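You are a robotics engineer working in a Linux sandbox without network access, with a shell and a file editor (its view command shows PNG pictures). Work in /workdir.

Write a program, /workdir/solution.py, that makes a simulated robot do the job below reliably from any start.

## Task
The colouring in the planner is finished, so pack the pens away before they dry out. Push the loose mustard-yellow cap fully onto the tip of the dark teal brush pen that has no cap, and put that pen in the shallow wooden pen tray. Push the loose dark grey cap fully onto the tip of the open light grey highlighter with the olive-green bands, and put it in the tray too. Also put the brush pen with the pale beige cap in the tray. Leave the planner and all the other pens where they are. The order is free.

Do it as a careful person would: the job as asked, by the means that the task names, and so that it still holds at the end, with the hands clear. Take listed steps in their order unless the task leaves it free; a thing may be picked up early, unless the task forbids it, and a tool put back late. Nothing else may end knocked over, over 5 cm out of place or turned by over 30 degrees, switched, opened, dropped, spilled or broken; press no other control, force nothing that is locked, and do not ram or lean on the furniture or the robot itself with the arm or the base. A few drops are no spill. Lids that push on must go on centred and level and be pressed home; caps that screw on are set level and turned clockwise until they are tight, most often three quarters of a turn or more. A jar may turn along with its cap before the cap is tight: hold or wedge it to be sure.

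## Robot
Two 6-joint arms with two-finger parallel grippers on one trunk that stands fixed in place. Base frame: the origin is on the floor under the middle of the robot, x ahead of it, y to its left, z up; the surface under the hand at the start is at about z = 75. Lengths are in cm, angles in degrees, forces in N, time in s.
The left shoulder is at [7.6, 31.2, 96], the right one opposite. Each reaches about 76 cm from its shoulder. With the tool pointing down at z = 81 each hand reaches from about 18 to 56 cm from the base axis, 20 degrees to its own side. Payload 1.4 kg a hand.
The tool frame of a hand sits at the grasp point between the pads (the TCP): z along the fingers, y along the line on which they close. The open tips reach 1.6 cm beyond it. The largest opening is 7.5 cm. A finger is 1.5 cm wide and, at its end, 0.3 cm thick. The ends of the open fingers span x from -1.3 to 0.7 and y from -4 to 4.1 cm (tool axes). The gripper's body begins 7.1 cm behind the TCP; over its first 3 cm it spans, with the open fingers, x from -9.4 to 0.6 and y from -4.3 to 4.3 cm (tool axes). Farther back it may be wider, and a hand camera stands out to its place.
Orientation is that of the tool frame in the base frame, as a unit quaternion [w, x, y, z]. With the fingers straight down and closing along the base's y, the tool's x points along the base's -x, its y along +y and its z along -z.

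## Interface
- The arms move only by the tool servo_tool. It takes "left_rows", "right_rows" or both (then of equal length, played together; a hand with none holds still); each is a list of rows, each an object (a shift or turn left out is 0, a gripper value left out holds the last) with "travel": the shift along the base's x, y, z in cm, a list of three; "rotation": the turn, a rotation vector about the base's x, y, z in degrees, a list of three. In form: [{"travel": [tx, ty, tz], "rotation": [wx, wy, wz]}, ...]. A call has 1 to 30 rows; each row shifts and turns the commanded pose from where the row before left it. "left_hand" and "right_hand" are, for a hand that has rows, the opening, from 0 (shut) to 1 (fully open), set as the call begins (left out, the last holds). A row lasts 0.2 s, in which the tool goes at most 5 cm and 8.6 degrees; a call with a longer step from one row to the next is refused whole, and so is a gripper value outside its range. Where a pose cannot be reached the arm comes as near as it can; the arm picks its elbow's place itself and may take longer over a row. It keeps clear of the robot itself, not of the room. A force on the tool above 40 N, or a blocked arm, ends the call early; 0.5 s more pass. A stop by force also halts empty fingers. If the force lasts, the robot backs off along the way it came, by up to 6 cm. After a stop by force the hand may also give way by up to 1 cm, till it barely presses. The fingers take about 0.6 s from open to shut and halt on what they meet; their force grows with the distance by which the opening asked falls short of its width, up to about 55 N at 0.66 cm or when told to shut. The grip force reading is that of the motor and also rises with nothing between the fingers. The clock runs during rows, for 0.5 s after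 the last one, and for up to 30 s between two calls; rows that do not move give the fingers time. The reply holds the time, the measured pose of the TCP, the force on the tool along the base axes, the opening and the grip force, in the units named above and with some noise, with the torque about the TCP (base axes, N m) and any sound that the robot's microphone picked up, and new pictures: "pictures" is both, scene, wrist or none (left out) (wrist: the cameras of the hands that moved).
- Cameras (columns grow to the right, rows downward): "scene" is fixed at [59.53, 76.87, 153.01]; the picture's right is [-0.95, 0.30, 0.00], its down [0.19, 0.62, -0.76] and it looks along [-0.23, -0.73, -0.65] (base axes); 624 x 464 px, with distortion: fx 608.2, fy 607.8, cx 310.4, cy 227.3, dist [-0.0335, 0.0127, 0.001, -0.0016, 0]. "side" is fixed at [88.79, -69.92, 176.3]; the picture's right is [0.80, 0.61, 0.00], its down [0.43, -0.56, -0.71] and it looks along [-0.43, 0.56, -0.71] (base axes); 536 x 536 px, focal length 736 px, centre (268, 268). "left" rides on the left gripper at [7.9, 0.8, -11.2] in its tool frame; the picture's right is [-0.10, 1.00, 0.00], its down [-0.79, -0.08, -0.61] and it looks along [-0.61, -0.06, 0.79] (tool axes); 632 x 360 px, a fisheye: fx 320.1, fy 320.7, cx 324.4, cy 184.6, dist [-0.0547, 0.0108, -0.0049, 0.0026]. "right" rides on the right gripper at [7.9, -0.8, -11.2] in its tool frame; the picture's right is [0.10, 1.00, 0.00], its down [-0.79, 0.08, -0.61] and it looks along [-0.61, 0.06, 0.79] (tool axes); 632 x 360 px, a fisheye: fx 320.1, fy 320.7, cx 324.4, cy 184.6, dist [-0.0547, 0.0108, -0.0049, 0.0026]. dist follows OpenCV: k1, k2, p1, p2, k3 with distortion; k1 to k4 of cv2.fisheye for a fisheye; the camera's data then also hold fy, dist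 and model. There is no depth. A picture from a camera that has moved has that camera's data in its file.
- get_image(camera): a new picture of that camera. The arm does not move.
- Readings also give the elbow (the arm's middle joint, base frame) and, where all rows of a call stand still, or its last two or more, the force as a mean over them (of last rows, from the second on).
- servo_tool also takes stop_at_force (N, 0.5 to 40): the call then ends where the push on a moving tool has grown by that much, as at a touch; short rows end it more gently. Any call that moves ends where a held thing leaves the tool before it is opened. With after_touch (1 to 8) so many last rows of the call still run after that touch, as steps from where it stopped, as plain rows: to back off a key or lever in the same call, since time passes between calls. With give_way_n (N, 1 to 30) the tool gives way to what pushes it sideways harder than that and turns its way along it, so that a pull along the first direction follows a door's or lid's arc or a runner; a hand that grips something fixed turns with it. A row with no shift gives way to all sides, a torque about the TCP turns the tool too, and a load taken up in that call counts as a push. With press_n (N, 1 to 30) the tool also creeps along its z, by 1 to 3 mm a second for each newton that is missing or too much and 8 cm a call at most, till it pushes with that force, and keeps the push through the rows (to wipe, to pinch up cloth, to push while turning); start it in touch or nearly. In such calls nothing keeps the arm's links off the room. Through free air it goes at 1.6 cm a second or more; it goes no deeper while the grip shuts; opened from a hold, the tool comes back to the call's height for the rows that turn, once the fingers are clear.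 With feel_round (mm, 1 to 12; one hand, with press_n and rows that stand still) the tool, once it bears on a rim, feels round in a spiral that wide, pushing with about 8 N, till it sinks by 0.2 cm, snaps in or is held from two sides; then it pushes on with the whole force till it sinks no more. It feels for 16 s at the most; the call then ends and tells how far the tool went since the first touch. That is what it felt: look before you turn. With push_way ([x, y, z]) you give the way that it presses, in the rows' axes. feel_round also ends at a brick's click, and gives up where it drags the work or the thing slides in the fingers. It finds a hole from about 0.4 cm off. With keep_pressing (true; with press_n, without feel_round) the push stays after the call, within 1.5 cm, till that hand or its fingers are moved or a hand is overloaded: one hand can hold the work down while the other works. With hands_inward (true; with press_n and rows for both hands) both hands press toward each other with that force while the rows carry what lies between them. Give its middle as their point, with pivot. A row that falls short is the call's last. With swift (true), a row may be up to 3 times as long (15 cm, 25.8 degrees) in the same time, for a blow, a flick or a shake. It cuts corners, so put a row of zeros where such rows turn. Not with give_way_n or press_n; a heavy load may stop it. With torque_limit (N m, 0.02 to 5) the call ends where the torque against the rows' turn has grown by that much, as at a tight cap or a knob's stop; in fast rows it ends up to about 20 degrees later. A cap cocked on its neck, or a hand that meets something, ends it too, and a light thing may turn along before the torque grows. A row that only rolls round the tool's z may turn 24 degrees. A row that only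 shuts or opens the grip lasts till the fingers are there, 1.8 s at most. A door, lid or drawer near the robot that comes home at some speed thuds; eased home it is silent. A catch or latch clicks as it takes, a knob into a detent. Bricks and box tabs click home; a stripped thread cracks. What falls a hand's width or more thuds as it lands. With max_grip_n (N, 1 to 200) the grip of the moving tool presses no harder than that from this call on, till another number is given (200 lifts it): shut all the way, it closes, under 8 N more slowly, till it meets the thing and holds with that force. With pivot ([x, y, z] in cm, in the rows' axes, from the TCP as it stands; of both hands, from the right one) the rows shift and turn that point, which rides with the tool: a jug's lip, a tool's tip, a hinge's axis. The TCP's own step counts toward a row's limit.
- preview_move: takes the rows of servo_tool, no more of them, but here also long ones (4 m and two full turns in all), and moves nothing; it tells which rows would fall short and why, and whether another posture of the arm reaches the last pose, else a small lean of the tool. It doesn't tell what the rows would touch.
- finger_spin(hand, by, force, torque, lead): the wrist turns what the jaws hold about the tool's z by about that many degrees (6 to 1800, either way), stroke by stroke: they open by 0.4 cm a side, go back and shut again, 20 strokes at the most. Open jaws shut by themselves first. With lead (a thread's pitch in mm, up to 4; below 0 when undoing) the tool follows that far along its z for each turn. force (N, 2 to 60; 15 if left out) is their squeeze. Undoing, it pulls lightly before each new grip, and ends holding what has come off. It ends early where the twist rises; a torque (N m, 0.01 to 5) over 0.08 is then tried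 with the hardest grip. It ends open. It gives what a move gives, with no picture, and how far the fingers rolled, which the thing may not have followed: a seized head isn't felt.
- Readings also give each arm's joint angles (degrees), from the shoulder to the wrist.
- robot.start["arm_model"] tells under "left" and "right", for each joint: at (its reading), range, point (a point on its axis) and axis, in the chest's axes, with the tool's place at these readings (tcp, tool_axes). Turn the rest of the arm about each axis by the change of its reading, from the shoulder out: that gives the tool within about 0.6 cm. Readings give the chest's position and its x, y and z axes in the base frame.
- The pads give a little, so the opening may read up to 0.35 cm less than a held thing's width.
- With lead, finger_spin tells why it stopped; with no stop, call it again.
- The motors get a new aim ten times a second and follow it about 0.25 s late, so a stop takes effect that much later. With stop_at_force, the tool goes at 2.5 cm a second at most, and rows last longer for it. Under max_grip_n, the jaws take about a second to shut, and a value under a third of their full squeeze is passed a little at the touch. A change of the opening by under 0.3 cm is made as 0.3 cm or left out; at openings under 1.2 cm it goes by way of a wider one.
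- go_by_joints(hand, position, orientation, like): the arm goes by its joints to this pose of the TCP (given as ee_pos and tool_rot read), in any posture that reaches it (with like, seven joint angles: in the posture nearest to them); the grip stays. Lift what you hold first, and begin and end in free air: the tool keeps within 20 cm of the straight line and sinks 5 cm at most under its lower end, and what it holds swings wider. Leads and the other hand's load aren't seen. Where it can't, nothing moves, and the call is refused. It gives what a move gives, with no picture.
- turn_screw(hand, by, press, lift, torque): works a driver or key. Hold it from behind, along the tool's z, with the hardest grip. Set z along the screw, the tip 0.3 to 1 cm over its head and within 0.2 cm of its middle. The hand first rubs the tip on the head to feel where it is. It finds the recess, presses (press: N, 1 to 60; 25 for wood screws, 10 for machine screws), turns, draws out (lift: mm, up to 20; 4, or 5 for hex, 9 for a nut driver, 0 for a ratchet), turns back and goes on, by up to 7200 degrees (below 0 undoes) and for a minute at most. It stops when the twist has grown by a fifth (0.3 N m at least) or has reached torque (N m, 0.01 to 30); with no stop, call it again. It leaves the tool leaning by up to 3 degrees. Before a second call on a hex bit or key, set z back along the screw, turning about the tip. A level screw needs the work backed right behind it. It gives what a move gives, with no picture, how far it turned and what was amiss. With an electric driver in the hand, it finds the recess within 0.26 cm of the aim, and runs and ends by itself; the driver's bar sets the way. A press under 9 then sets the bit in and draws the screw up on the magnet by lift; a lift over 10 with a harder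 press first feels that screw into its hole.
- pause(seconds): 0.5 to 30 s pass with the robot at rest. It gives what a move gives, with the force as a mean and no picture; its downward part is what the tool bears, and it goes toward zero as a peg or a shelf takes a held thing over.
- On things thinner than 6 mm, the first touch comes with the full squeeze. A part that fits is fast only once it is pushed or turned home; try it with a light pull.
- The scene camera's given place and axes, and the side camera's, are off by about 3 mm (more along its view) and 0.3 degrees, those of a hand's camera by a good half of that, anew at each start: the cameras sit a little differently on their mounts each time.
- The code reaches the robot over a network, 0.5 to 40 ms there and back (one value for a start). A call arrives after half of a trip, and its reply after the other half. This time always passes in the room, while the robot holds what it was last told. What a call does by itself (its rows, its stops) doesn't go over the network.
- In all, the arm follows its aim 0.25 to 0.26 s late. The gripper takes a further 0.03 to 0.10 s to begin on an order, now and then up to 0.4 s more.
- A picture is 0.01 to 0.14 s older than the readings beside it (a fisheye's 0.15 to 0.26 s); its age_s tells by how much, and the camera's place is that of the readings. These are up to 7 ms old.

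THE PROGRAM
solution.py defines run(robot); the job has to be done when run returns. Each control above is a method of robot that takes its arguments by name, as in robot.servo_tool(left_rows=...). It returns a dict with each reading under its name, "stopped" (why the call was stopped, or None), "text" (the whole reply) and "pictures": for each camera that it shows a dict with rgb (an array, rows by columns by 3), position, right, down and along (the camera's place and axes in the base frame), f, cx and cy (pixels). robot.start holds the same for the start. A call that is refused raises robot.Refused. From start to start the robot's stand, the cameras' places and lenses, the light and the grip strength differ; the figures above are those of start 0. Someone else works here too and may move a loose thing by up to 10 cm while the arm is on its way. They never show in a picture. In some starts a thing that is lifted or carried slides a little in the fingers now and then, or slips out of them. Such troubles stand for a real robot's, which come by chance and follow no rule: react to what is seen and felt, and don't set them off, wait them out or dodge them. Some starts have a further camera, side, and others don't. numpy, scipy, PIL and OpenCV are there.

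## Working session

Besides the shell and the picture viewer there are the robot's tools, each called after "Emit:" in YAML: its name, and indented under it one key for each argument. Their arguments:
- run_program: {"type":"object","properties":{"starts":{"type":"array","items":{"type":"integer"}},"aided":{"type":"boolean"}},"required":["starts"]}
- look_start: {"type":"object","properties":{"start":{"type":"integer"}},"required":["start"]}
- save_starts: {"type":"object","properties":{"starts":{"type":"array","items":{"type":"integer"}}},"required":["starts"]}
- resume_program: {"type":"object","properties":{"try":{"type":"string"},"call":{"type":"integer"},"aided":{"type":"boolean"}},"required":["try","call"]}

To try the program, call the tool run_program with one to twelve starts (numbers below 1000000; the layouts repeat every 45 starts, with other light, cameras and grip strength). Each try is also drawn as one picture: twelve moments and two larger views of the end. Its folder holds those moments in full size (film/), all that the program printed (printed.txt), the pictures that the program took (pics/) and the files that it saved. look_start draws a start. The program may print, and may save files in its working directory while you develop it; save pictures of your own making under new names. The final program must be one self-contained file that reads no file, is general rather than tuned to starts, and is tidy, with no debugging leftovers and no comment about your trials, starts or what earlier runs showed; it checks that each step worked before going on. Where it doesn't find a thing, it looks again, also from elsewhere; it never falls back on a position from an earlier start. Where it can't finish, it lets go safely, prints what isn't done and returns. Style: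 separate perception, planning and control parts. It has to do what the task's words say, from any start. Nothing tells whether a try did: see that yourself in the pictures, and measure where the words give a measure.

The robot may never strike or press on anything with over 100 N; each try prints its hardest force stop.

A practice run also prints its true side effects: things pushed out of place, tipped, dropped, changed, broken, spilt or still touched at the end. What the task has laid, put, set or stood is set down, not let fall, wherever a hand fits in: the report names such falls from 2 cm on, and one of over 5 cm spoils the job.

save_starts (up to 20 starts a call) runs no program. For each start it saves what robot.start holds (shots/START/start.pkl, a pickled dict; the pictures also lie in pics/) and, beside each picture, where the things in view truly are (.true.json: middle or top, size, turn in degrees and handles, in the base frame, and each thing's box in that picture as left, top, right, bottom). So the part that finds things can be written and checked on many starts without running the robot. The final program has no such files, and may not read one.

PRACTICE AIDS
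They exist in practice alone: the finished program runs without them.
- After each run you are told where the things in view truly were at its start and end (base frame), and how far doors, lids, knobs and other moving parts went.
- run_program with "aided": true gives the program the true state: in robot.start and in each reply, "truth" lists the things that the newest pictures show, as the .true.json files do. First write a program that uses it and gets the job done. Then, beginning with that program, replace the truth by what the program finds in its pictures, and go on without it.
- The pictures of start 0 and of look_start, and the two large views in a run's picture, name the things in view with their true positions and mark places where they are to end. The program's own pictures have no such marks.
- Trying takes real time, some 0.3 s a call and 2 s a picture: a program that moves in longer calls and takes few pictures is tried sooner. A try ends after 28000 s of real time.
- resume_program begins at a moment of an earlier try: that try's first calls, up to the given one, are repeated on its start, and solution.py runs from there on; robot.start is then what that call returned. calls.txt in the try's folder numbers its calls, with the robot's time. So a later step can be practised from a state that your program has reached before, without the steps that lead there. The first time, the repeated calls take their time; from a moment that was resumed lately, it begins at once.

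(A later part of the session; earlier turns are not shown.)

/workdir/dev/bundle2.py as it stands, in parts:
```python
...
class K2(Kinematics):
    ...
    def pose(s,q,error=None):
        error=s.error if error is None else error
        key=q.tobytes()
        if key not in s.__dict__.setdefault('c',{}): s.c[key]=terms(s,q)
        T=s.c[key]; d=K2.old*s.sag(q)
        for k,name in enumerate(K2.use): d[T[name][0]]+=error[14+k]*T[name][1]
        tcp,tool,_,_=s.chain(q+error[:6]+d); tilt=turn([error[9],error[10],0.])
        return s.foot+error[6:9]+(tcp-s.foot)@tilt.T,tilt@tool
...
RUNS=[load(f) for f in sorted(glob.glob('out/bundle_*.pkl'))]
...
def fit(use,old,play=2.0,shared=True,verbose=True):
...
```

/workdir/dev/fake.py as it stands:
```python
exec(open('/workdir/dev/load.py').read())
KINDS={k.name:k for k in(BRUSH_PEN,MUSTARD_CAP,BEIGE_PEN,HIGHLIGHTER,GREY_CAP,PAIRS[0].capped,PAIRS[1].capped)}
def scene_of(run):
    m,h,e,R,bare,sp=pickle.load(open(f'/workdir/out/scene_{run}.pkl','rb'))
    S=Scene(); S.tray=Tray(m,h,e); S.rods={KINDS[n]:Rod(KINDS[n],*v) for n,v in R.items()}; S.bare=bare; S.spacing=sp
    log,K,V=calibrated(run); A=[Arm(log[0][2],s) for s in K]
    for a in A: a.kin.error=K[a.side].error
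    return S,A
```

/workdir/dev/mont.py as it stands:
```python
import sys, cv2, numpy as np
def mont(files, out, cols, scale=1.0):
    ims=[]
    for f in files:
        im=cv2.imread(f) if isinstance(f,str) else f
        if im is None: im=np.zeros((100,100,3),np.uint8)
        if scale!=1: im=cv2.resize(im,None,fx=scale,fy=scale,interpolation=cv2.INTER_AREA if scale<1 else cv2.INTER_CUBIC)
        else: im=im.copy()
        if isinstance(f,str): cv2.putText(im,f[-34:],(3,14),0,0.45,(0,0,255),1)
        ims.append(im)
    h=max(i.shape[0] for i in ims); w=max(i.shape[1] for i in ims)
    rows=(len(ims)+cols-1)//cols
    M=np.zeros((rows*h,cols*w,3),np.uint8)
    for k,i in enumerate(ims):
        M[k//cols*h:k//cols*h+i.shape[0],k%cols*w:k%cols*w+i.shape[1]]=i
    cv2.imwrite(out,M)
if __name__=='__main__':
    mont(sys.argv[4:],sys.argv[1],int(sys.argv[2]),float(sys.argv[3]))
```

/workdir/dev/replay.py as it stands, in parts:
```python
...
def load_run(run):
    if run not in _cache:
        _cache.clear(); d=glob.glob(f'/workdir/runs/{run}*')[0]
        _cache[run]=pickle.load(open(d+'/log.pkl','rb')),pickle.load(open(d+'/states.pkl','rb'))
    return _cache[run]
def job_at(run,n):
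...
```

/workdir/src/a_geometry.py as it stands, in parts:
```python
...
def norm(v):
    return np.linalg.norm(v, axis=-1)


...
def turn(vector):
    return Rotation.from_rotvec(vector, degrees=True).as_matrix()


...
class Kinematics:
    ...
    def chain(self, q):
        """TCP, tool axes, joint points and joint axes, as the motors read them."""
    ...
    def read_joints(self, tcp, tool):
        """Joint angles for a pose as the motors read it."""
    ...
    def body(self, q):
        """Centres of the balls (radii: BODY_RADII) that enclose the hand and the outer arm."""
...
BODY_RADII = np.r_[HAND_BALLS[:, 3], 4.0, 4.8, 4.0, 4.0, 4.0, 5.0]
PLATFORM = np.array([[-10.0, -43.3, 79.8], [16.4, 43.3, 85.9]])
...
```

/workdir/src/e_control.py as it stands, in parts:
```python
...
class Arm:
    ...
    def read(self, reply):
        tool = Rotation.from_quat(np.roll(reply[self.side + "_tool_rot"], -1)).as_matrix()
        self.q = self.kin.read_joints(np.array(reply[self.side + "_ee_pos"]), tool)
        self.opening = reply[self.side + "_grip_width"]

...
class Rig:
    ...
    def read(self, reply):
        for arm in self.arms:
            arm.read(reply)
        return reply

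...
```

```bash
cd /workdir; cat src/f_job.py; cat dev/tail.py; cat dev/build.sh dev/n.sh
```

```text
# ======================================================================
# The job
# ======================================================================

# The left hand's places for looking the table over, as (TCP, heading, roll, lean); the right hand's are mirrored.
SURVEY = (((25, 30, 97), 180, 0, 5), ((38, 26, 96), 180, 0, 0), ((33, 6, 95), 170, 0, 0),
          ((33, -14, 86), 30, -50, 0), ((34, 24, 89), 110, 0, 0), ((47, 22, 91), 175, 0, -15), ((34, 20, 89), 250, 0, 0))
SURVEY_SHIFTS = ((0, 0, 0), (-2, 5, -3), (1, 2, -5), (-1, 10, -2))
ATTEMPTS = 2


def overlap(arms):
    """How far the tip of the pen in one hand is inside the cap in the other."""
    pen, cap = (arm.load for arm in arms)
    return (pen.front - cap.front) @ pen.way


class Hands:
    """The skills: taking a thing, putting it down and pushing a cap on, each checked by sight and feel."""

    def __init__(self, rig, scene):
        self.rig, self.scene = rig, scene

    def pose_at(self, arm, held, place, rolls):
        """The best pose for a hand whose load is at a resting place, with the fingertips not below the floor."""
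        cost, tcp, tool = (value[0] for value in reach(self.scene, arm.kin, held, place.as_array, rolls))
        if not np.isfinite(cost):
            raise Trouble(f"the {place.kind.name} is out of the {arm.side} hand's reach there")
        tips = fingertips(tcp, tool, 2 * held.kind.radius)[:, 2].min()
        return tcp + max(self.scene.floor(place.middle) - tips, 0) * UP, tool

    def spot(self, arm, rod):
        """Look closely at a resting thing and note just where it is."""
        self.scene.rods.pop(rod.kind, None)
        rod, sureness = recognise(rod, self.rig.look(arm))
        if sureness < SURE:
            raise Trouble(f"the {rod.kind.name} does not show where it was")
        self.scene.rods[rod.kind] = rod
        return rod

    def sight_load(self, arm, views):
        """Note how a thing now sits in the hand."""
        fit = fit_held(arm.held, *arm.pose, views)
        if fit.good:
            arm.held = fit.rod.in_hand(*arm.pose)
        return fit

    def take(self, hold):
        rig, arm, held = self.rig, hold.arm, hold.held
        rod = self.scene.rods[held.kind]
        rig.stand_by(rig.other(arm))
        tcp, tool = self.pose_at(arm, held, rod, PICK_ROLLS)
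        rig.travel(arm, tcp + HOVER * UP, tool, FULL_OPENING)
        rod = self.spot(arm, rod)
        tcp, tool = self.pose_at(arm, held, rod, PICK_ROLLS)
        room = self.scene.room(rod.at(held.pad_place), rod.kind)
        rig.glide(arm, tcp + 2.2 * UP, tool, tries=2, tolerance=0.15, opening=5.0)
        rod = self.spot(arm, rod)
        tcp, tool = self.pose_at(arm, held, rod, PICK_ROLLS)
        rig.glide(arm, tcp + 1.5 * UP, tool, tries=2, tolerance=0.15, opening=np.clip(2 * room - 1.3, 1.9, 3.2))
        if rig.glide(arm, tcp - 0.15 * UP, tool, tries=3, tolerance=0.22)[2] > 0.65:
            raise Trouble(f"the fingers do not get down beside the {rod.kind.name}")
        rig.set_fingers(arm, 0.0)
        arm.held = self.scene.rods.pop(rod.kind).in_hand(*arm.pose).centred
        rig.check_grips()
        rig.shift(arm, HOVER * UP)
        self.sight_load(arm, rig.look(arm))

    def sight_place(self, arm, place):
        """Look at the load and at its place, which goes along with the tray if it is in it."""
        view, tray = self.rig.look(arm)[0], self.scene.tray
        self.sight_load(arm, [view])
        view.hide_balls(arm.load.spine(25), np.full(25, 0.9))
        if tray.inside(place.middle) > 0:
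            found, plain = find_rim([view], tray, 1.2, np.arange(-1.5, 1.6, 0.5))
            if plain < 0.05:
                raise Trouble("the tray does not show where it was")
            self.scene.move_tray(found)
            place = place.in_hand(*tray.frame).carried(*found.frame)
        if not is_bare(view, place):
            raise Trouble(f"the place for the {place.kind.name} is not free")
        return place

    def put(self, arm, place):
        rig = self.rig
        rig.stand_by(rig.other(arm))
        tcp, tool = self.pose_at(arm, arm.held, place, PUT_ROLLS)
        rig.travel(arm, tcp + HOVER * UP, tool)
        place = self.sight_place(arm, place)
        tcp, tool = self.pose_at(arm, arm.held, place, PUT_ROLLS)
        rig.glide(arm, tcp + 2.2 * UP, tool, tries=2, tolerance=0.1)
        place = self.sight_place(arm, place)
        tcp, tool = self.pose_at(arm, arm.held, place, PUT_ROLLS)
        rig.glide(arm, tcp + 1.5 * UP, tool, tries=3)
        if rig.glide(arm, tcp - 0.15 * UP, tool, tries=3, tolerance=0.22)[2] > 0.7:
            raise Trouble(f"the {place.kind.name} does not go down")
        self.let_go(arm)
        self.scene.rods[place.kind] = place
        rig.shift(arm, HOVER * UP)
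        rig.set_fingers(arm, FULL_OPENING)
        self.spot(arm, place)

    def let_go(self, arm, wider=0.8):
        held, arm.held = arm.held, None
        self.rig.set_fingers(arm, 2 * held.kind.radius + wider)

    def sight_both(self, arms):
        """The pen and the cap as the hands' cameras show them, and whether each shows to both."""
        views = self.rig.look(*arms)
        fits = [self.sight_load(arm, views) for arm in arms]
        return arms[0].load, arms[1].load, all(fit.good and fit.lengths.min() > 0.5 for fit in fits)

    def line_up(self, arms, meeting):
        """Bring the cap's mouth just in front of the pen's tip, on its axis."""
        rig, (pen_arm, cap_arm) = self.rig, arms
        self.sight_both(arms)
        rig.glide(pen_arm, *meeting.pose(pen_arm.held, 0), tries=2, tolerance=0.25)
        for gap in (1.4, 0.7, 0.7, 0.7, 0.7, 0.7):
            pen = pen_arm.load
            rig.glide(cap_arm, *Meeting(pen.front, pen.way, meeting.rolls).pose(cap_arm.held, 1, gap), tries=3,
                      tolerance=0.1 * gap)
            pen, cap, plain = self.sight_both(arms)
            aligned = norm(np.cross(cap.front - pen.front, pen.way)) < 0.16 and angle_between(pen.way, -cap.way) < 3
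            if plain and aligned and gap < 1:
                return Meeting(pen.front, pen.way, meeting.rolls)
        raise Trouble(f"the {cap.kind.name} does not line up with its pen")

    def insert(self, arms, meeting, pair):
        """Slide the cap over the pen's tip till it meets its seat."""
        for depth in (-0.1, 0.7, 1.4, pair.depth - 0.1):
            self.rig.glide(arms[1], *meeting.pose(arms[1].held, 1, -depth), tries=3 if depth < 0 else 2, tolerance=0.12)
            if overlap(arms) < depth - 0.7:
                raise Trouble(f"the {pair.cap.name} does not go over the tip")

    def press(self, arms, meeting, rest, force):
        """Let the hands push toward each other with a force, or pull if it is below 0."""
        self.rig.play({arm: [q + arm.kin.strain(q, force * meeting.push(role), meeting.tip)]
                       for role, (arm, q) in enumerate(zip(arms, rest))}, pace=1.0)
        self.rig.check_grips()

    def seat(self, arms, meeting, pair):
        """Push harder and harder till the cap snaps home, then try it with a light pull."""
        rest, self.rig.heard = [arm.q for arm in arms], []
        for force in (3, 6, 8, 10, 12, 14, 16, 18):
            self.press(arms, meeting, rest, force)
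            if self.rig.heard:
                break
        for share in (0.5, 0.0):
            self.press(arms, meeting, rest, share * force)
        before = overlap(arms)
        self.press(arms, meeting, rest, -2.5)
        parted = before - overlap(arms)
        self.press(arms, meeting, rest, 0.0)
        if parted > 0.6:
            raise Trouble(f"the {pair.cap.name} is not fast")

    def push_on(self, arms, pair):
        """Push the cap in one hand onto the pen in the other; the pen's hand ends with the capped pen."""
        rig, (pen_arm, cap_arm) = self.rig, arms
        meeting = next(plan_meetings(self.scene, arms, pair), None)
        if meeting is None:
            raise Trouble(f"there is no place to bring the {pair.cap.name} to its pen")
        rig.stand_by(cap_arm)
        rig.travel(pen_arm, *meeting.pose(pen_arm.held, 0))
        apart = meeting.pose(cap_arm.held, 1, STAND_OFF)
        rig.travel(cap_arm, *apart)
        try:
            meeting = self.line_up(arms, meeting)
            self.insert(arms, meeting, pair)
            self.seat(arms, meeting, pair)
        except Trouble:
            rig.shift(cap_arm, (apart[0] - cap_arm.pose[0]) @ meeting.way * meeting.way)
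            raise
        self.sight_both(arms)
        pen = pen_arm.held
        pen_arm.held = Rod(pair.capped, pen.at(pair.depth - pair.cap.length), pen.way)
        self.let_go(cap_arm, 2.0)
        rig.shift(cap_arm, -3.5 * cap_arm.pose[1][:, 2])
        self.sight_load(pen_arm, rig.look(*arms))


class Job:
    """What to do next, by what is known of the table and what the hands hold."""

    def __init__(self, robot):
        self.scene = Scene()
        self.rig = Rig(robot, self.scene)
        self.hands = Hands(self.rig, self.scene)
        self.surveys, self.calibrated, self.stale, self.capped = 0, False, True, set()

    def holder(self, kind):
        return next((arm for arm in self.rig.arms if arm.held and arm.held.kind is kind), None)

    def survey(self):
        """Look the table over with the empty hands, each time from other places."""
        shift, views = SURVEY_SHIFTS[self.surveys % len(SURVEY_SHIFTS)], []
        self.surveys += 1
        for arm in [arm for arm in self.rig.arms if not arm.held]:
            self.rig.stand_by(self.rig.other(arm))
            for tcp, heading, roll, lean in SURVEY:
                tool = hand_axes(direction(heading * arm.sign), roll * arm.sign, lean)
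                self.rig.travel(arm, np.add(tcp, shift) * [1, arm.sign, 1], tool, FULL_OPENING)
                views += self.rig.look(arm)
        if not self.calibrated:
            self.calibrated = calibrate(views) > 300
            if not self.calibrated:
                raise Trouble("the hands' views of the table do not agree")
        kinds = [BEIGE_PEN]
        for pair in PAIRS:
            kinds += [pair.capped] if pair in self.capped else [pair.pen, pair.cap]
        if views:
            self.scene.update(TableMap(views), [kind for kind in kinds if not self.holder(kind)])
        if self.scene.tray is None:
            raise Trouble("the tray is not found")

    def routes(self, kind):
        if kind not in self.scene.rods:
            raise Trouble(f"the {kind.name} is not found")
        return Routes(self.scene, [arm for arm in self.rig.arms if not arm.held], self.scene.rods[kind])

    def put_aside(self, arm, places=None, costs=None):
        """Put a hand's load down at the cheapest of these places, or else at a free one near by."""
        if places is None:
            places, costs = staging_places(self.scene, arm.load, arm.held.way[2] > 0.65)
        costs = costs + reach(self.scene, arm.kin, arm.held, places, PUT_ROLLS)[0]
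        if not np.isfinite(costs.min(initial=np.inf)):
            raise Trouble(f"there is no place to put the {arm.held.kind.name} down")
        self.hands.put(arm, places.pick(costs.argmin()))

    def advance(self, step):
        if not np.isfinite(step.cost):
            raise Trouble(f"the {step.hold.held.kind.name} cannot be reached")
        self.hands.take(step.hold)
        if step.places is not None:
            self.put_aside(step.hold.arm, step.places, step.onward)

    def cap(self, pair):
        """One step toward a capped pen."""
        arms = self.holder(pair.pen), self.holder(pair.cap)
        unsuited = [arm for arm in self.rig.arms if arm.held and not np.isfinite(capping_cost(arm.held, pair))]
        if unsuited:
            return self.put_aside(unsuited[0])
        if all(arms):
            self.hands.push_on(arms, pair)
            return self.capped.add(pair)
        free = [arm for arm in self.rig.arms if not arm.held]
        routes = [self.routes(kind) for kind in (pair.cap, pair.pen) if not self.holder(kind)]
        options = [[route.best(lambda hold: capping_cost(hold.held, pair) if hold.arm is arm else np.inf)
                    for route, arm in zip(routes, order)] for order in (free, free[::-1])]
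        steps = min(options, key=lambda steps: sum(step.cost for step in steps))
        if any(arms) and not np.isfinite(steps[0].cost):
            return self.put_aside(arms[0] or arms[1])
        self.advance(min(steps, key=lambda step: step.places is None))

    def pack(self, kind):
        """One step toward a capped pen in the tray."""
        strays = [arm for arm in self.rig.arms if arm.held and arm.held.kind is not kind]
        if strays:
            return self.put_aside(strays[0])
        arm, (places, costs) = self.holder(kind), tray_places(self.scene, kind)

        def packing_cost(hold):
            return (reach(self.scene, hold.arm.kin, hold.held, places, PUT_ROLLS)[0] + costs).min()

        if arm is None:
            self.advance(self.routes(kind).best(packing_cost))
        elif np.isfinite(packing_cost(Hold(arm, arm.held, 0))):
            self.put_aside(arm, places, costs)
        else:
            self.put_aside(arm)

    def recover(self):
        """After trouble: note what has been lost, and raise both hands."""
        for arm in self.rig.arms:
            if arm.held and not arm.grips:
                arm.held = None
        for arm in self.rig.arms:
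            lift = CLEAR_Z - lowest(*arm.pose, arm.held, arm.opening)
            if lift > 0.5:
                self.rig.shift(arm, lift * UP)

    def persist(self, done, step):
        """Take steps till something is done, looking the table over anew after each trouble."""
        troubles = 0
        for _ in range(4 * ATTEMPTS):
            try:
                if self.stale:
                    self.recover()
                    self.survey()
                    self.stale = False
                if done():
                    return
                step()
            except Trouble as trouble:
                print(f"Trouble: {trouble}.")
                self.stale, troubles = True, troubles + 1
                if troubles == ATTEMPTS:
                    return

    def work(self):
        for pair in PAIRS:
            self.persist(lambda: pair in self.capped, lambda: self.cap(pair))
            if pair in self.capped:
                self.persist(lambda: self.scene.packed(pair.capped), lambda: self.pack(pair.capped))
        self.persist(lambda: self.scene.packed(BEIGE_PEN), lambda: self.pack(BEIGE_PEN))


def run(robot):
    job = Job(robot)
    job.work()
    for arm in job.rig.arms:
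        job.rig.stand_by(arm)


# ---------------- development only
import pickle, time, traceback
np.set_printoptions(suppress=True, linewidth=200, precision=2)
VERBOSE = 2
_NAMES = {"open brush pen": "ochre brush pen", "mustard cap": "ochre pen cap", "open highlighter": "olive highlighter", "grey cap": "olive highlighter cap",
          "beige-capped pen": "sand brush pen", "capped highlighter": "olive highlighter", "capped brush pen": "ochre brush pen"}
class Rec:
    def __init__(s, robot): s.r = robot; s.start = robot.start; s.log = [('start', {}, robot.start)]; s.Refused = robot.Refused; s.notes = []
    def __getattr__(s, n):
        f = getattr(s.r, n)
        def g(**k):
            o = f(**k); s.log.append((n, k, o))
            m = [l for l in o['text'].split('\n') if not l.startswith(('left_', 'right_', 'chest', 'time', 'left joints', 'right joints', 'truth', 'Picture', 'picture'))]
            if n == 'servo_tool' and (o.get('stopped') or o.get('heard') or 'reach' in o['text']): say('MSG', o.get('stopped'), o.get('heard'), str(m)[:300])
            return o
        return g
def say(*a, loud=False):
    line = f"[{len(REC.log)-1} t{REC.log[-1][2].get('time', 0):.0f}] " + ' '.join(str(x) for x in a)
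    REC.notes.append(line)
    if loud: print(line)
def _truth(name):
    for t in REC.log[-1][2].get('truth', []):
        if t['name'] == _NAMES.get(name, name) and 'centre' in t: return np.array(t['centre']), t.get('yaw'), t.get('tilt')
def _fmt(r): return f"{r.kind.name} mid {r.middle} hd {heading_of(r.way):.1f} rise {np.degrees(np.arcsin(r.way[2])):.1f}"
def _wrap(cls, name, after=None, before=None):
    f = getattr(cls, name) if cls else globals()[name]
    def g(*a, **k):
        if before: before(*a, **k)
        r = f(*a, **k)
        if after: after(r, *a, **k)
        return r
    if cls: setattr(cls, name, g)
    else: globals()[name] = g
def _snap(tag, job):
    STATES.append((len(REC.log) - 1, tag, pickle.dumps(dict(err=[a.kin.error for a in job.rig.arms], aim=[a.aim for a in job.rig.arms],
        held=[a.held and (a.held.kind.name, a.held.front, a.held.way) for a in job.rig.arms], tray=job.scene.tray and (job.scene.tray.middle, job.scene.tray.heading, job.scene.tray.edge),
        rods={k.name: (r.front, r.way) for k, r in job.scene.rods.items()}, bare=np.packbits(job.scene.bare), capped=[p in job.capped for p in PAIRS]))))
STATES = []
_wrap(Job, '__init__', after=lambda r, job, robot: globals().__setitem__('JOB', job))
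_wrap(Job, 'cap', before=lambda job, p: _snap('cap', job)); _wrap(Job, 'pack', before=lambda job, p: _snap('pack', job))
_wrap(Rig, 'look', after=lambda r, *a: _snap('look', JOB))
_wrap(None, 'calibrate', after=lambda r, v: say('calibrated', r))
_wrap(Job, 'survey', after=lambda r, job: say('survey', job.scene.tray, *['\n      ' + _fmt(x) for x in job.scene.rods.values()]))
_wrap(Hands, 'take', before=lambda s, h: say('TAKE', h.held.kind.name, h.arm.side, f'back {h.held.pad_place:.1f} way', h.held.way), after=lambda r, s, h: say(' width', h.arm.opening))
_wrap(Hands, 'put', before=lambda s, a, p: say('PUT', a.side, _fmt(p)))
_wrap(Hands, 'line_up', before=lambda s, a, m: say('MEET', a[0].side, m.tip, heading_of(m.way).round(), m.way[2].round(2), np.array(m.rolls)))
_wrap(None, 'recognise', after=lambda r, rod, v: len(v) == 1 and say(' spot', _fmt(r[0]), f'sure {r[1]:.2f}', 'moved', r[0].middle - rod.middle, 'T', _truth(rod.kind.name)))
_wrap(Hands, 'sight_load', after=lambda f, s, a, v: say(' load', _fmt(f.rod), f'sup {f.support:.2f}', f.lengths, f.anchors, 'in hand', a.held.at(a.held.pad_place), f'{a.held.pad_place:.2f}', a.held.way, 'T', _truth(f.rod.kind.name)))
_wrap(Hands, 'sight_both', after=lambda r, s, a: say(f'  gap {(r[1].front - r[0].front) @ r[0].way:.2f} miss {norm(np.cross(r[1].front - r[0].front, r[0].way)):.2f} skew {angle_between(r[0].way, -r[1].way):.1f}'))
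_wrap(None, 'find_rim', after=lambda r, v, g, *a: len(v) == 1 and say(' rim', r[0].middle, f'{r[0].heading:.1f} plain {r[1]:.2f}', r[0].middle - g.middle))
_wrap(Rig, 'glide', after=lambda r, s, a, *x, **k: VERBOSE > 1 and say('   glide', a.side, r, k.get('tries',1)))
_wrap(Hands, 'press', after=lambda r, s, a, m, rest, f: say(f'  press {f:.1f} gap {(a[1].load.front - a[0].load.front) @ m.way:.2f}', s.rig.heard, 'strain', *[np.abs(x.aim - x.q).max().round(1) for x in a], 'dq', *[np.abs(q - x.q).max().round(1) for x, q in zip(a, rest)]))
_wrap(None, 'overlap', after=lambda r, a: say(f'  overlap {r:.2f} miss {norm(np.cross(a[1].load.front - a[0].load.front, a[0].load.way)):.2f} skew {angle_between(a[0].load.way, -a[1].load.way):.1f}'))
_wrap(Trouble, '__init__', before=lambda s, t: say('TROUBLE', t))
_run = run
def run(robot):
    global REC
    REC = Rec(robot); t = time.process_time()
    try: _run(REC)
    except Exception: say(traceback.format_exc(), loud=True)
    finally:
        say('end cpu', round(time.process_time() - t), loud=True)
        open('notes.txt', 'w').write('\n'.join(REC.notes) + '\n'); pickle.dump(REC.log, open('log.pkl', 'wb')); pickle.dump(STATES, open('states.pkl', 'wb'))
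#!/bin/bash
cd /workdir; cat src/[a-f]_*.py "$@" > solution.py; python3 -m pyflakes solution.py 2>/dev/null | head; python3 -c "import ast;ast.parse(open('solution.py').read())"; wc -l solution.py
#!/bin/bash
# n.sh RUN from to [pattern to drop]
awk -v a=$2 -v b=$3 '{ if (match($0,/^\[[0-9]+/)) n=substr($0,2,RLENGTH-1)+0; if (n>=a && n<=b) print }' /workdir/runs/$1*/notes.txt | grep -vE "${4:-zzzz}" | sed -E 's/\(array\(//; s/np.float64//g; s/ +/ /g' | cut -c1-${W:-200}
```

```bash
cd /workdir; cat dev/replay.py; echo ------; cat dev/v2.py; echo -----; cat dev/t24.py; echo ----; cat dev/bundle2.py; ls runs
```

```text
exec(open('/workdir/dev/fake.py').read())
class Stub:
    Refused=RuntimeError
    def __init__(s,start): s.start=start
    def servo_tool(s,**k): return s.reply
_cache={}
def load_run(run):
    if run not in _cache:
        _cache.clear(); d=glob.glob(f'/workdir/runs/{run}*')[0]
        _cache[run]=pickle.load(open(d+'/log.pkl','rb')),pickle.load(open(d+'/states.pkl','rb'))
    return _cache[run]
def job_at(run,n):
    log,states=load_run(run); st=pickle.loads([s for s in states if s[0]<=n][-1][2])
    stub=Stub(log[0][2]); J=Job(stub); stub.reply=log[n][2]; J.rig.read(stub.reply); S=J.scene
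    for a,e,aim,h in zip(J.rig.arms,st['err'],st['aim'],st['held']):
        a.kin.error=e; a.aim=aim; a.held=h and Rod(KINDS[h[0]],h[1],h[2])
    if st['tray']: S.tray=Tray(*st['tray'])
    S.rods={KINDS[k]:Rod(KINDS[k],*v) for k,v in st['rods'].items()}
    S.bare=np.unpackbits(st['bare'])[:S.bare.size].reshape(S.bare.shape)>0; S.spacing=ndimage.distance_transform_edt(S.bare)*S.plan.step
    J.capped={p for p,c in zip(PAIRS,st['capped']) if c}
    arms=[a for a in J.rig.arms if a.side in stub.reply.get('pictures',{})]
    J.rig.check_grips=lambda:None
    return J,(J.rig.look(*arms) if arms else [])
def show(v,rods=(),k=1,centre=None,size=None,mask=True):
    im=v.rgb[...,::-1].copy()
    if mask: im[...,2]=np.where(v.clear>0,im[...,2],np.minimum(im[...,2].astype(int)+50,255))
    im=cv2.resize(im,None,fx=k,fy=k,interpolation=cv2.INTER_CUBIC)
    for r in rods: draw_rod(im,v,r,(0,255,0),k)
    if centre is not None:
        c=(v.project(centre)*k).astype(int); im=np.pad(im,((size[1],size[1]),(size[0],size[0]),(0,0)))
        im=im[c[1]+size[1]//2:c[1]+size[1]*3//2,c[0]+size[0]//2:c[0]+size[0]*3//2]
    return np.ascontiguousarray(im)
------
exec(open('dev/replay.py').read())
ims=[]
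for n in map(int,sys.argv[2:]):
    J,V=job_at(sys.argv[1],n); L=[a.load for a in J.rig.arms if a.held]; c=max(L,key=lambda r:r.kind.length).front
    for v in V: ims+=[show(v,[],2.6,c,(190,420),False),show(v,L,2.6,c,(190,420))]
mont(ims,'out/a.png',8)
-----
exec(open('dev/replay.py').read())
NAMES = {"open brush pen": "ochre brush pen", "mustard cap": "ochre pen cap", "open highlighter": "olive highlighter", "grey cap": "olive highlighter cap",
          "beige-capped pen": "sand brush pen", "capped highlighter": "olive highlighter", "capped brush pen": "ochre brush pen"}
run=sys.argv[1]; log,states=load_run(run)
t0=truth(log[0][2],'pen tray'); off=None
for n,tag,s in states:
    s=pickle.loads(s)
    if tag!='look' or not s['tray']: continue
    if off is None: off=np.r_[s['tray'][0]-np.array(t0.get('centre',t0.get('top')))[:2],0] if t0 else np.zeros(3); print('off',off)
    if not int(sys.argv[2])<=n<=int(sys.argv[3]): continue
    for side,e,h in zip(('left','right'),s['err'],s['held']):
        if not h or (len(sys.argv)>4 and sys.argv[4] not in h[0]): continue
        A=Arm(log[0][2],side); A.kin.error=e; A.read(log[n][2]); t=truth(log[n][2],NAMES[h[0]])
        if t:
            tcp,tool=A.pose; r=Rod(KINDS[h[0]],h[1],h[2]); d=np.array(t['centre'])+off-r.carried(tcp,tool).middle
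            print(n,side,h[0],'true in hand',(np.array(t['centre'])+off-tcp)@tool,'est',r.middle,'world diff',d,'q',A.q.round(),'tilt',t['tilt'],round(90-np.degrees(np.arcsin(abs((tool@h[2])[2])))))
----
exec(open('dev/load.py').read())
import itertools
def terms(kin,q):
    tcp,tool,P,A=kin.chain(q); g=-UP; T={}
    def tq(j,c): return np.cross(c-P[j],g)@A[j]
    def tv(j,v): return np.cross(v,g)@A[j]
    wrist=tcp+tool@kin.wrist; com=tcp+tool@np.array([-3.5,0,-13.])
    for j in(1,2,3,4):
        T[f'J{j+1}hand']=(j,tq(j,com)/(40 if j<3 else 12))
    for j in(3,4,5): T[f'J{j+1}x']=(j,tv(j,tool[:,0]))
    T['J4link']=(3,tq(3,wrist)/6)
    T['J2elb']=(1,tq(1,P[2])/26); T['J3fore']=(2,tq(2,P[3])/25); T['J2fore']=(1,tv(1,P[3]-P[2])/25)
    for j in(3,4): T[f'J{j+1}sign']=(j,np.tanh(tq(j,com)/1.5))
    T['J6sign']=(5,np.tanh(tv(5,tool[:,0])*5))
    return T
class K2(Kinematics):
    use=[];old=0
    def pose(s,q,error=None):
        error=s.error if error is None else error
        key=q.tobytes()
        if key not in s.__dict__.setdefault('c',{}): s.c[key]=terms(s,q)
        T=s.c[key]; d=K2.old*s.sag(q)
        for k,name in enumerate(K2.use): d[T[name][0]]+=error[14+k]*T[name][1]
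        tcp,tool,_,_=s.chain(q+error[:6]+d); tilt=turn([error[9],error[10],0.])
        return s.foot+error[6:9]+(tcp-s.foot)@tilt.T,tilt@tool
class V2:
    pose_with=View.pose_with; place=View.place
def load(f):
    st,vs,M,E=pickle.load(open(f,'rb')); K={s:K2(st,s) for s in E}; V=[]
    for n,side,q,mount,eye,axes in vs:
        v=V2(); v.n,v.kin,v.q,v.mount,v.free=n,K[side],q,mount,(eye,axes); V.append(v)
    return K,V,M,E
RUNS=[load(f) for f in sorted(glob.glob('out/bundle_*.pkl'))]
def normal(views,kins,M,state,size,tol=1):
    numbers,rays,weights=M; change=np.zeros((len(views),6,len(state)))
    for n,view in enumerate(views):
        own,play=kins.index(view.kin)*size,len(kins)*size+6*n
        view.kin.error=state[own:own+size].copy(); view.place()
        for k,nudge in enumerate(0.01*np.eye(size)):
            eye,axes=view.pose_with(view.kin.error+nudge); change[n,:,own+k]=np.r_[turn_vector(axes@view.axes.T),eye-view.eye]/0.01
        change[n,:,play:play+6]=np.eye(6); view.axes,view.eye=turn(state[play:play+3])@view.axes,view.eye+state[play+3:play+6]
    eyes=np.array([v.eye for v in views])[numbers]; ways=apply(np.array([v.axes for v in views])[numbers],rays)
    ways*=((TABLE_Z-eyes[...,2])/ways[...,2])[...,None]; gaps=apply(weights,((eyes+ways)[:,0]-(eyes+ways)[:,1])[:,:2])
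    flatten=(np.eye(3)-(ways/ways[...,2:])[...,None]*UP)[...,:2,:]; swing=np.radians(np.cross(ways[...,None,:],np.eye(3)))
    slopes=weights[:,None]@np.concatenate([flatten@swing,flatten],-1); trust=0.5/np.hypot(1,norm(gaps)/tol)
    S=np.zeros((len(gaps),2,len(views),6)); i=np.arange(len(gaps)); S[i,:,numbers[:,0]]=slopes[:,0]; S[i,:,numbers[:,1]]=-slopes[:,1]
    S=(S*trust[:,None,None,None]).reshape(-1,6*len(views)); C=change.reshape(-1,len(state))
    return C.T@(S.T@S)@C,C.T@(S.T@(gaps*trust[:,None]).ravel())
def fit(use,old,play=2.0,shared=True,verbose=True):
    K2.use,K2.old=use,old; size=14+len(use); out=[]; mean=np.zeros(len(use))
    states=[np.r_[np.concatenate([np.r_[E[s],mean] for s in K]),np.zeros(6*len(V))] for K,V,M,E in RUNS]
    for it in range(9):
        sols=[]
        for (K,V,M,E),state in zip(RUNS,states):
            spread=np.r_[np.tile(np.r_[ERROR_SPREAD,np.full(len(use),.02 if shared else 1.5)],2),np.tile(PLAY_SPREAD*play,len(V))]
            H,g=normal(V,list(K.values()),M,state,size,3 if it<3 else 1)
            B=np.zeros((len(state),len(use)))
            for a in range(2): B[a*size+14:(a+1)*size]=np.eye(len(use))
            W=spread**-2; Hi=np.linalg.inv(H+np.diag(W)); sols.append((Hi,g+W*(state-B@mean),B*W[:,None],B))
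        if use:
            A=sum(B.T@WB-WB.T@Hi@WB for Hi,g,WB,B in sols)+np.eye(len(use))/4
            b=sum(WB.T@(st-B@mean)-WB.T@Hi@g for (Hi,g,WB,B),st in zip(sols,states))-mean/4
            dm=np.linalg.solve(A,b); mean=mean+dm
        for (Hi,g,WB,B),state in zip(sols,states): state-=Hi@(g-(WB@dm if use else 0))
    P=np.concatenate([s[2*size:].reshape(-1,6) for s in states])
    if verbose:
        print('old',old,{u:round(m,2) for u,m in zip(use,mean)}); print('  play rms',np.sqrt((P**2).mean(0)).round(3),'chi',round(((P/PLAY_SPREAD)**2).sum()))
    return states,size,mean
if __name__=='__main__':
    names=list(terms(RUNS[0][0]['left'],RUNS[0][1][0].q))
    fit([],1); fit(['J2hand','J3hand','J4hand','J5hand'],0); st,size,_=fit(names,0)
    for s in st: print(s[:14],s[size:size+14],sep='\n')
003_start1
004_start0
004_start2
004_start3
005_start3
006_start3
007_start3
008_start0
009_start0
009_start5
009_start6
009_start7
010_start0
010_start5
010_start6
010_start7
011_start0
012_start0
013_start0
014_start0
014_start1
014_start2
014_start3
```

```bash
cd /workdir; W=220 dev/n.sh 014_start3 185 240
```

```text
[185 t406] spot mustard cap mid [33.84 18.11 75.61] hd -20.0 rise 0.0 sure 1.00 moved [-0.15 0.09 -0. ] T [34. , 18. , 75.6]), -111.0, 91)
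[187 t410] glide right [-0.01 -0.03 -0.06] 2
[188 t411] spot mustard cap mid [33.85 18.07 75.61] hd -20.1 rise 0.0 sure 1.00 moved [ 0.02 -0.04 -0. ] T [34. , 18. , 75.6]), -111.0, 91)
[189 t412] glide right [0.05 0.06 0.05] 2
[192 t418] glide right [0.17 0.24 0.59] 3
[194 t422] glide right [-0.1 -0.12 -0.93] 1
[195 t423] load mustard cap mid [33.75 18. 78.93] hd -20.8 rise 1.5 sup 1.00 [2.4] 2 in hand [0.01 0.14 1.34] 3.91 [ 1. 0.01 -0.02] T [34. , 17.9, 79.1]), -110.0, 91)
[195 t423] width 1.15
[195 t423] TAKE open brush pen left back 5.2 way [1. 0. 0.]
[198 t436] spot open brush pen mid [44.12 26.31 75.5 ] hd -100.1 rise -0.0 sure 1.00 moved [0.05 0.19 0. ] T [44.1, 26. , 75.5]), 169.0, 90)
[200 t440] glide left [0.07 0.11 0.19] 2
[201 t440] spot open brush pen mid [44.15 26.39 75.5 ] hd -100.2 rise -0.0 sure 1.00 moved [0.03 0.07 0. ] T [44.1, 26. , 75.5]), 169.0, 90)
[203 t444] glide left [-0.05 -0.05 -0.1 ] 2
[206 t450] glide left [ 0.09 -0.08 0.41] 3
[208 t454] glide left [ 0.01 -0.04 -0.49] 1
[209 t455] load open brush pen mid [44.25 26.37 79.3 ] hd -100.0 rise 0.2 sup 1.00 [2.8] 1 in hand [-0. -0.02 1.31] 5.13 [ 1. -0. 0.] T [44.3, 26. , 79.3]), 169.0, 90)
[209 t455] width 0.9
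[212 t472] MEET left [ 40. -21. 79.6] 75.0 -0.26 [-70. 0.]
[213 t473] load open brush pen mid [ 37.89 -29.65 82.42] hd 74.7 rise -15.1 sup 1.00 [2.8 0. ] 1 in hand [0. 0.09 1.33] 5.02 [ 1. -0. 0.] T [ 37.4, -29.3, 82.1]), 18.0, 105)
[213 t473] load mustard cap mid [ 41.35 -16.3 78.3 ] hd -104.8 rise 15.7 sup 1.00 [0. 2.6] 2 in hand [0.05 0.11 1.88] 3.84 [ 1. -0.01 -0.05] T [ 41.1, -16.5, 79.1]), 161.0, 103)
[213 t473] gap 3.03 miss 0.39 skew 0.7
[215 t477] glide left [ 0.14 0.18 -0.45] 2
[218 t482] glide right [ 0.03 0.03 -0.08] 3
[219 t483] load open brush pen mid [ 37.95 -29.08 81.44] hd 76.4 rise -14.4 sup 1.00 [2.8 0.8] 2 in hand [0.01 0.08 1.25] 5.13 [ 1. -0. -0.02] T [ 37.4, -28.8, 81.1]), 18.0, 104)
[219 t483] load mustard cap mid [ 41.1 -17.53 78.75] hd -104.1 rise 23.9 sup 0.94 [0.6 2.4] 4 in hand [0.13 0.08 1.61] 4.17 [ 0.98 -0.01 -0.21] T [ 40.8, -17.4, 78.9]), 162.0, 102)
[219 t483] gap 0.94 miss 0.83 skew 9.5
[222 t488] glide right [ 0.03 -0.09 -0.16] 3
[223 t489] load open brush pen mid [ 37.92 -29.09 81.44] hd 76.0 rise -14.3 sup 1.00 [2.8 1.4] 2 in hand [0. 0.08 1.25] 5.11 [ 1. -0. -0.01] T [ 37.4, -28.8, 81.1]), 18.0, 104)
[223 t489] load mustard cap mid [ 40.66 -17.82 78.34] hd -103.5 rise 16.5 sup 0.95 [1. 2.6] 4 in hand [0.17 0.09 1.65] 4.20 [ 0.97 -0.02 -0.25] T [ 40.4, -17.7, 78.5]), 164.0, 92)
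[223 t489] gap 0.65 miss 0.06 skew 2.2
[225 t493] glide right [ 0.01 0.04 -0.04] 3
[225 t493] overlap -0.16 miss 0.05 skew 0.2
[227 t496] glide right [-0.02 0. -0.01] 2
[227 t496] overlap 0.68 miss 0.04 skew 0.0
[229 t500] glide right [-0. -0.01 0.02] 2
[229 t500] overlap 1.40 miss 0.03 skew 0.2
[231 t504] glide right [ 0.13 0.58 -0.18] 2
[231 t504] overlap 2.34 miss 0.21 skew 2.6
[231 t504] TROUBLE the mustard cap does not go over the tip
[232 t507] glide right [-0.14 -0.8 0.18] 1
[233 t509] glide left [-0.11 0.14 -0.37] 1
[234 t511] glide right [-0.01 -0.39 0.13] 1
[234 t511] survey Tray(middle=array([33.33, -0.1 ]), heading=(1.8345631409846763), edge=(-2.300000000000035)) 
 beige-capped pen mid [58.15 16.08 75.5 ] hd -23.0 rise -0.0 
 capped highlighter mid [33.64 -7.29 76.05] hd -177.7 rise -0.0
[235 t516] MSG stopped in row 9 (right hand): the held thing left the tool; the commanded pose is now the measured one None ['stopped in row 9 (right hand): the held thing left the tool; the commanded pose is now the mea
[235 t516] TROUBLE a move was cut short: stopped in row 9 (right hand): the held thing left the tool; the commanded pose is now the measured one
[235 t516] TROUBLE the left hand has no free way
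[235 t516] TROUBLE the left hand has no free way
[235 t516] TROUBLE the left hand has no free way
[235 t516] Traceback (most recent call last):
 File "solution.py", line 1781, in run
 try: _run(REC)
 ~~~~^^^^^
 File "solution.py", line 1720, in run
 job.rig.stand_by(arm)
 ~~~~~~~~~~~~~~~~^^^^^
 File "solution.py", line 1396, in stand_by
 self.travel(arm, tcp, tool)
 ~~~~~~~~~~~^^^^^^^^^^^^^^^^
 File "solution.py", line 1363, in travel
 raise Trouble(f"the {arm.side} hand has no free way")
<run_path>.Trouble: the left hand has no free way

[235 t516] end cpu 46
```

```bash
cd /workdir; grep -n "MSG\|TROUBLE\|MEET" runs/014_start1/notes.txt | cut -c1-420; cat dev/load.py | head -30; cat dev/bundle3.py
```

```text
43:[82 t205] MEET left [31. 24. 82.] -45.0 0.26 [-40. -50.]
94:[126 t271] TROUBLE the grey cap is not fast
101:[131 t293] MEET left [31. 21. 82.] -60.0 0.26 [-30. -60.]
203:[259 t551] MSG None None ["right hand out of reach, approached as far as the arm can: row 12 (row 12: the arm would meet the robot's body; short by 1.3 cm and 2.0 degrees)"]
204:[259 t551] TROUBLE a move was cut short: out of reach
208:[264 t574] MSG None None ["right hand out of reach, approached as far as the arm can: row 12 (row 12: the arm would meet the robot's body; short by 1.5 cm and 2.0 degrees)"]
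209:[264 t574] TROUBLE a move was cut short: out of reach
233:[301 t649] TROUBLE the beige-capped pen does not show where it was
244:[337 t742] TROUBLE the beige-capped pen does not show where it was
import glob,pickle,time,sys,os
for f in sorted(glob.glob('/workdir/src/[a-f]_*.py')): exec(compile(open(f).read(),f,'exec'))
np.set_printoptions(suppress=True,linewidth=200,precision=2)
exec(open('/workdir/dev/mont.py').read().split('if __name__')[0])
def quat_axes(q): return Rotation.from_quat(q,scalar_first=True).as_matrix()
def views_of(run):
    log=pickle.load(open(f'/workdir/runs/{run}/log.pkl','rb')); st=log[0][2]
    K={s:Kinematics(st,s) for s in('left','right')}; V=[]
    for i,(n,k,o) in enumerate(log):
        for s in K:
            if i and s in o.get('pictures',{}):
                v=View(o['pictures'][s],K[s],K[s].read_joints(np.array(o[s+'_ee_pos']),quat_axes(o[s+'_tool_rot'])),o[s+'_grip_width']); v.o=o; v.n=i; V.append(v)
    return log,K,V
def truth(o,name):
    for t in o.get('truth',[]):
        if t['name']==name and 'centre' in t: return t
def calibrated(run,first=(0,1,3),n=11):
    log,K,V=views_of(run); fn=f'/workdir/out/cal_{run}.pkl'
    if os.path.exists(fn):
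        E,P=pickle.load(open(fn,'rb'))
        for s in K: K[s].error=E[s]
        for v,p in zip(V,P): v.place(); v.eye,v.axes=p
    else:
        W=[v for i,v in enumerate(V) if i%11!=2]+[V[2],V[13]]; print(calibrate(W))
        pickle.dump(({s:K[s].error for s in K},[(v.eye,v.axes) for v in V]),open(fn,'wb'))
    return log,K,V
def ortho(v,plan,z):
    px=v.project(plan.points(z)); return (v.sample(v.rgb,px)*np.where(v.sees(px),1,.3)[...,None]).astype(np.uint8)[::-1,::-1,::-1]

def draw_rod(im,v,rod,col=(0,0,255),k=1):
__name__='x'; exec(open('dev/bundle2.py').read())
use=['J2elb','J3hand','J3fore','J4hand','J4link','J5hand','J5sign']
st,size,mean=fit(use,0)
REF=[[(v.eye,v.axes) for v in V] for K,V,M,E in RUNS]
print(np.array([s[a*size:a*size+14] for s in st for a in range(2)]))
def survey_only(use,old,mean,prior,spread,label,extra=()):
    K2.use,K2.old=use,old; size=14+len(use); print(label)
    for (K,V,M,E),ref in zip(RUNS,REF):
        keep=(M[0]<14).all(1); M14=[m[keep] for m in M]
        x0=np.r_[np.tile(np.r_[prior,mean],2),np.zeros(6*14)]; state=np.r_[np.concatenate([np.r_[E[s],mean] for s in K]),np.zeros(6*14)]
        sp=np.r_[np.tile(np.r_[spread,np.full(len(use),1e-3)],2),np.tile(PLAY_SPREAD,14)]
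        for it in range(8):
            H,g=normal(V[:14],list(K.values()),M14,state,size); state-=np.linalg.solve(H+np.diag(sp**-2),g+(state-x0)/sp**2)
        for v in V: v.place()
        tip=lambda v,eye,axes: eye+axes@v.mount[1].T@(UP-v.mount[0])
        a=np.array([tip(v,v.eye,v.axes) for v in V]); b=np.array([tip(v,*r) for v,r in zip(V,ref)]); d=a-b
        c=a[:,:2]-a[:,:2].mean(0); th=np.cross(np.c_[c,0*c[:,0]],d)[:,2].sum()/(c**2).sum(); d[:,:2]-=d[:,:2].mean(0)+th*np.c_[-c[:,1],c[:,0]]
        rel=[norm(d[i]-d[i+1]) for i in range(len(V)-1) if V[i].n==V[i+1].n]
        print('  z mean %.2f rms %.2f max %.2f | xy rms %.2f max %.2f | rel'%(d[14:,2].mean(),np.sqrt((d[14:,2]**2).mean()),abs(d[14:,2]).max(),np.sqrt((d[14:,:2]**2).sum(1).mean()),norm(d[14:,:2]).max()),np.array(rel))
survey_only([],1,[],np.zeros(14),ERROR_SPREAD,'old')
survey_only(use,0,mean,np.zeros(14),ERROR_SPREAD,'new sag')
allE=np.array([s[a*size:a*size+14] for s in st for a in range(2)]); prior=allE.mean(0)*[0,1,1,0,0,0,0,0,0,0,1,0,0,0]; print(prior)
survey_only(use,0,mean,prior,np.array([1,.3,.3,3,3,3.5,2,2,.3,.15,.15,.14,.12,.14]),'new sag + prior')
```

```bash
cd /workdir; cat > dev/bundle4.py <<'EOF'
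__name__='x'; exec(open('dev/bundle2.py').read())
def terms(kin,q):
    S=lambda a:np.sin(np.radians(a)); C=lambda a:np.cos(np.radians(a))
    fore,pitch,sway,spin=q[1]+q[2]-kin.straight,q[1:4].sum(),q[4]-90,q[5]*kin.signs[2]
    t5=S(sway)*C(pitch)
    return dict(a2=(1,S(q[1])),f2=(1,S(fore)),p2=(1,S(pitch)),f3=(2,S(fore)),p3=(2,S(pitch)),p4=(3,S(pitch)),ps4=(3,S(pitch)*C(sway)),
      t5=(4,t5),s5=(4,np.tanh(4*t5)),s4=(3,np.tanh(4*S(pitch))),x4=(3,C(pitch)*C(spin)),x5=(4,S(spin)*C(sway)*C(pitch)),
      x6=(5,S(pitch)*S(spin)-C(pitch)*S(sway)*C(spin)*kin.signs[1]))
k=RUNS[0][0]['left']; print(k.wrist,k.signs,k.lengths)
for use in (['a2','f3','p4','t5'],['a2','f3','p3','ps4','t5','s5'],['a2','f3','p3','ps4','t5','x4','x5'],['a2','f2','p2','f3','p3','p4','ps4','t5','s5','s4','x4','x5','x6']):
    for K,V,M,E in RUNS:
        for kk in K.values(): kk.c={}
    st,size,mean=fit(use,0)
    allE=np.array([s[a*size:a*size+14] for s in st for a in range(2)]); print('  mean',allE.mean(0),'\n  std ',allE.std(0))
EOF
time python3 dev/bundle4.py
```

```text
[ -4.4    0.   -16.63] [-1.  1.  1.] (np.float64(26.39795384746269), np.float64(25.228612083317444), np.float64(7.3981951755826))
old 0 {'a2': np.float64(0.47), 'f3': np.float64(0.3), 'p4': np.float64(0.63), 't5': np.float64(0.27)}
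  play rms [0.09 0.09 0.14 0.04 0.07 0.03] chi 509
  mean [ 0.09 -0.02  0.42 -0.25  0.18 -0.07 -0.   -0.   -0.14  0.08 -0.86 -0.07  0.01  0.  ] 
  std  [0.31 0.17 0.26 2.74 1.69 3.22 0.84 0.35 0.14 0.13 0.13 0.11 0.1  0.14]
old 0 {'a2': np.float64(0.48), 'f3': np.float64(0.31), 'p3': np.float64(0.03), 'ps4': np.float64(0.65), 't5': np.float64(-0.37), 's5': np.float64(0.35)}
  play rms [0.09 0.09 0.13 0.04 0.07 0.03] chi 496
  mean [ 0.1  -0.02  0.43 -0.27  0.18 -0.07  0.    0.   -0.12  0.08 -0.86 -0.07  0.01  0.  ] 
  std  [0.31 0.18 0.25 2.75 1.69 3.22 0.84 0.35 0.14 0.13 0.12 0.11 0.09 0.14]
old 0 {'a2': np.float64(0.48), 'f3': np.float64(0.44), 'p3': np.float64(0.04), 'ps4': np.float64(0.63), 't5': np.float64(0.27), 'x4': np.float64(0.14), 'x5': np.float64(0.0)}
  play rms [0.09 0.08 0.14 0.04 0.07 0.03] chi 483
  mean [ 0.09 -0.04  0.3  -0.17  0.19 -0.08  0.   -0.   -0.15  0.08 -0.85 -0.06  0.01 -0.  ] 
  std  [0.32 0.17 0.25 2.74 1.69 3.22 0.84 0.34 0.14 0.12 0.12 0.11 0.1  0.14]
old 0 {'a2': np.float64(0.46), 'f2': np.float64(-0.32), 'p2': np.float64(-0.02), 'f3': np.float64(0.64), 'p3': np.float64(0.15), 'p4': np.float64(-0.86), 'ps4': np.float64(0.96), 't5': np.float64(-0.43), 's5': np.float64(0.39), 's4': np.float64(0.23), 'x4': np.float64(0.15), 'x5': np.float64(-0.0), 'x6': np.float64(-0.05)}
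  play rms [0.09 0.07 0.13 0.04 0.07 0.03] chi 456
  mean [ 0.1   0.26  0.22 -0.26  0.17 -0.07 -0.   -0.   -0.1   0.08 -0.86 -0.06  0.01  0.01] 
  std  [0.32 0.17 0.24 2.75 1.68 3.22 0.84 0.34 0.14 0.13 0.12 0.11 0.1  0.14]
real	0m42.045s
user	0m58.250s
sys	0m0.484s
```

```bash
cd /workdir; cat > dev/t30.py <<'EOF'
exec(open('dev/replay.py').read())
log,states=load_run('014_start1')
J,_=job_at('014_start1',258); R=J.rig.arms[1]; L=J.rig.arms[0]
n,k,o=log[259]; print(len(k['right_rows']))
tcp,tool,_,_=R.kin.chain(R.q)
for i,r in enumerate(k['right_rows']):
    tcp=tcp+np.array(r.get('travel',[0,0,0])); tool=turn(r.get('rotation',[0,0,0]))@tool
    q=R.kin.read_joints(tcp,tool); b=R.kin.body(q); lb=L.kin.body(L.q)
    g=norm(np.maximum(np.maximum(PLATFORM[0]-b,b-PLATFORM[1]),0))-BODY_RADII
    gg=norm(b[:,None]-lb)-BODY_RADII[:,None]-BODY_RADII
    print(i+1,tcp,q.round(),'plat',g.min().round(1),g.argmin(),b[g.argmin()],'arm',gg.min().round(1),np.unravel_index(gg.argmin(),gg.shape))
print(L.pose[0],L.q, R.kin.foot)
print(o['right_ee_pos'],o['right_joint angles'])
EOF
python3 dev/t30.py
```

```text
16
1 [41.13 11.84 83.06] [ 57.  42.  96.   5.  99. -84.] plat 12.7 5 [31.89 10.83 86.47] arm 14.0 (np.int64(6), np.int64(1))
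2 [40.15 13.65 83.11] [ 59.  43.  94.   5. 100. -85.] plat 11.7 5 [30.88 12.16 86.31] arm 13.1 (np.int64(6), np.int64(1))
3 [39.17 15.45 83.15] [ 61.  44.  92.   5. 100. -86.] plat 10.7 5 [29.9  13.49 86.14] arm 12.3 (np.int64(6), np.int64(1))
4 [38.06 17.23 83.2 ] [ 63.  46.  90.   5. 100. -87.] plat 9.6 5 [28.81 14.79 85.97] arm 11.3 (np.int64(1), np.int64(0))
5 [36.96 19.01 83.25] [ 65.  47.  88.   5. 101. -88.] plat 8.5 5 [27.74 16.1  85.8 ] arm 9.7 (np.int64(1), np.int64(0))
6 [35.73 20.75 83.29] [ 67.  49.  86.   5. 101. -89.] plat 7.4 5 [26.58 17.36 85.62] arm 8.4 (np.int64(0), np.int64(0))
7 [34.49 22.49 83.34] [ 69.  50.  83.   6. 101. -90.] plat 6.2 5 [25.43 18.63 85.45] arm 7.0 (np.int64(0), np.int64(0))
8 [33.14 24.17 83.39] [ 71.  52.  81.   6. 102. -92.] plat 5.0 5 [24.19 19.85 85.27] arm 6.0 (np.int64(0), np.int64(0))
9 [31.79 25.84 83.44] [ 72.  53.  78.   6. 102. -93.] plat 3.8 5 [22.97 21.07 85.09] arm 5.5 (np.int64(0), np.int64(0))
10 [30.31 27.45 83.49] [ 74.  55.  75.   6. 102. -94.] plat 2.5 5 [21.65 22.23 84.91] arm 5.8 (np.int64(0), np.int64(0))
11 [28.84 29.06 83.54] [ 76.  57.  72.   7. 103. -95.] plat 1.2 5 [20.35 23.4  84.72] arm 6.6 (np.int64(0), np.int64(0))
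12 [27.25 30.58 83.59] [ 78.  59.  70.   7. 103. -96.] plat -0.2 5 [18.96 24.49 84.54] arm 8.0 (np.int64(0), np.int64(0))
13 [25.67 32.1  83.64] [ 79.  61.  66.   8. 103. -98.] plat -1.6 5 [17.59 25.59 84.35] arm 9.4 (np.int64(1), np.int64(7))
14 [25.63 32.11 81.28] [ 80.  63.  67.   5. 103. -98.] plat -1.6 5 [17.58 25.59 82.01] arm 9.9 (np.int64(0), np.int64(0))
15 [25.63 32.11 81.28] [ 80.  63.  67.   5. 103. -98.] plat -1.6 5 [17.58 25.59 82.01] arm 9.9 (np.int64(0), np.int64(0))
16 [25.63 32.11 81.28] [ 80.  63.  67.   5. 103. -98.] plat -1.6 5 [17.58 25.59 82.01] arm 9.9 (np.int64(0), np.int64(0))
[39.   29.81 81.77] [-16.47  45.03  93.94  62.17  44.24 -50.52] [  5.98 -30.    96.  ]
[28.45, 30.09, 83.78] [76.5, 58.0, 0.0, 70.1, 7.2, 102.4, -95.7]
```

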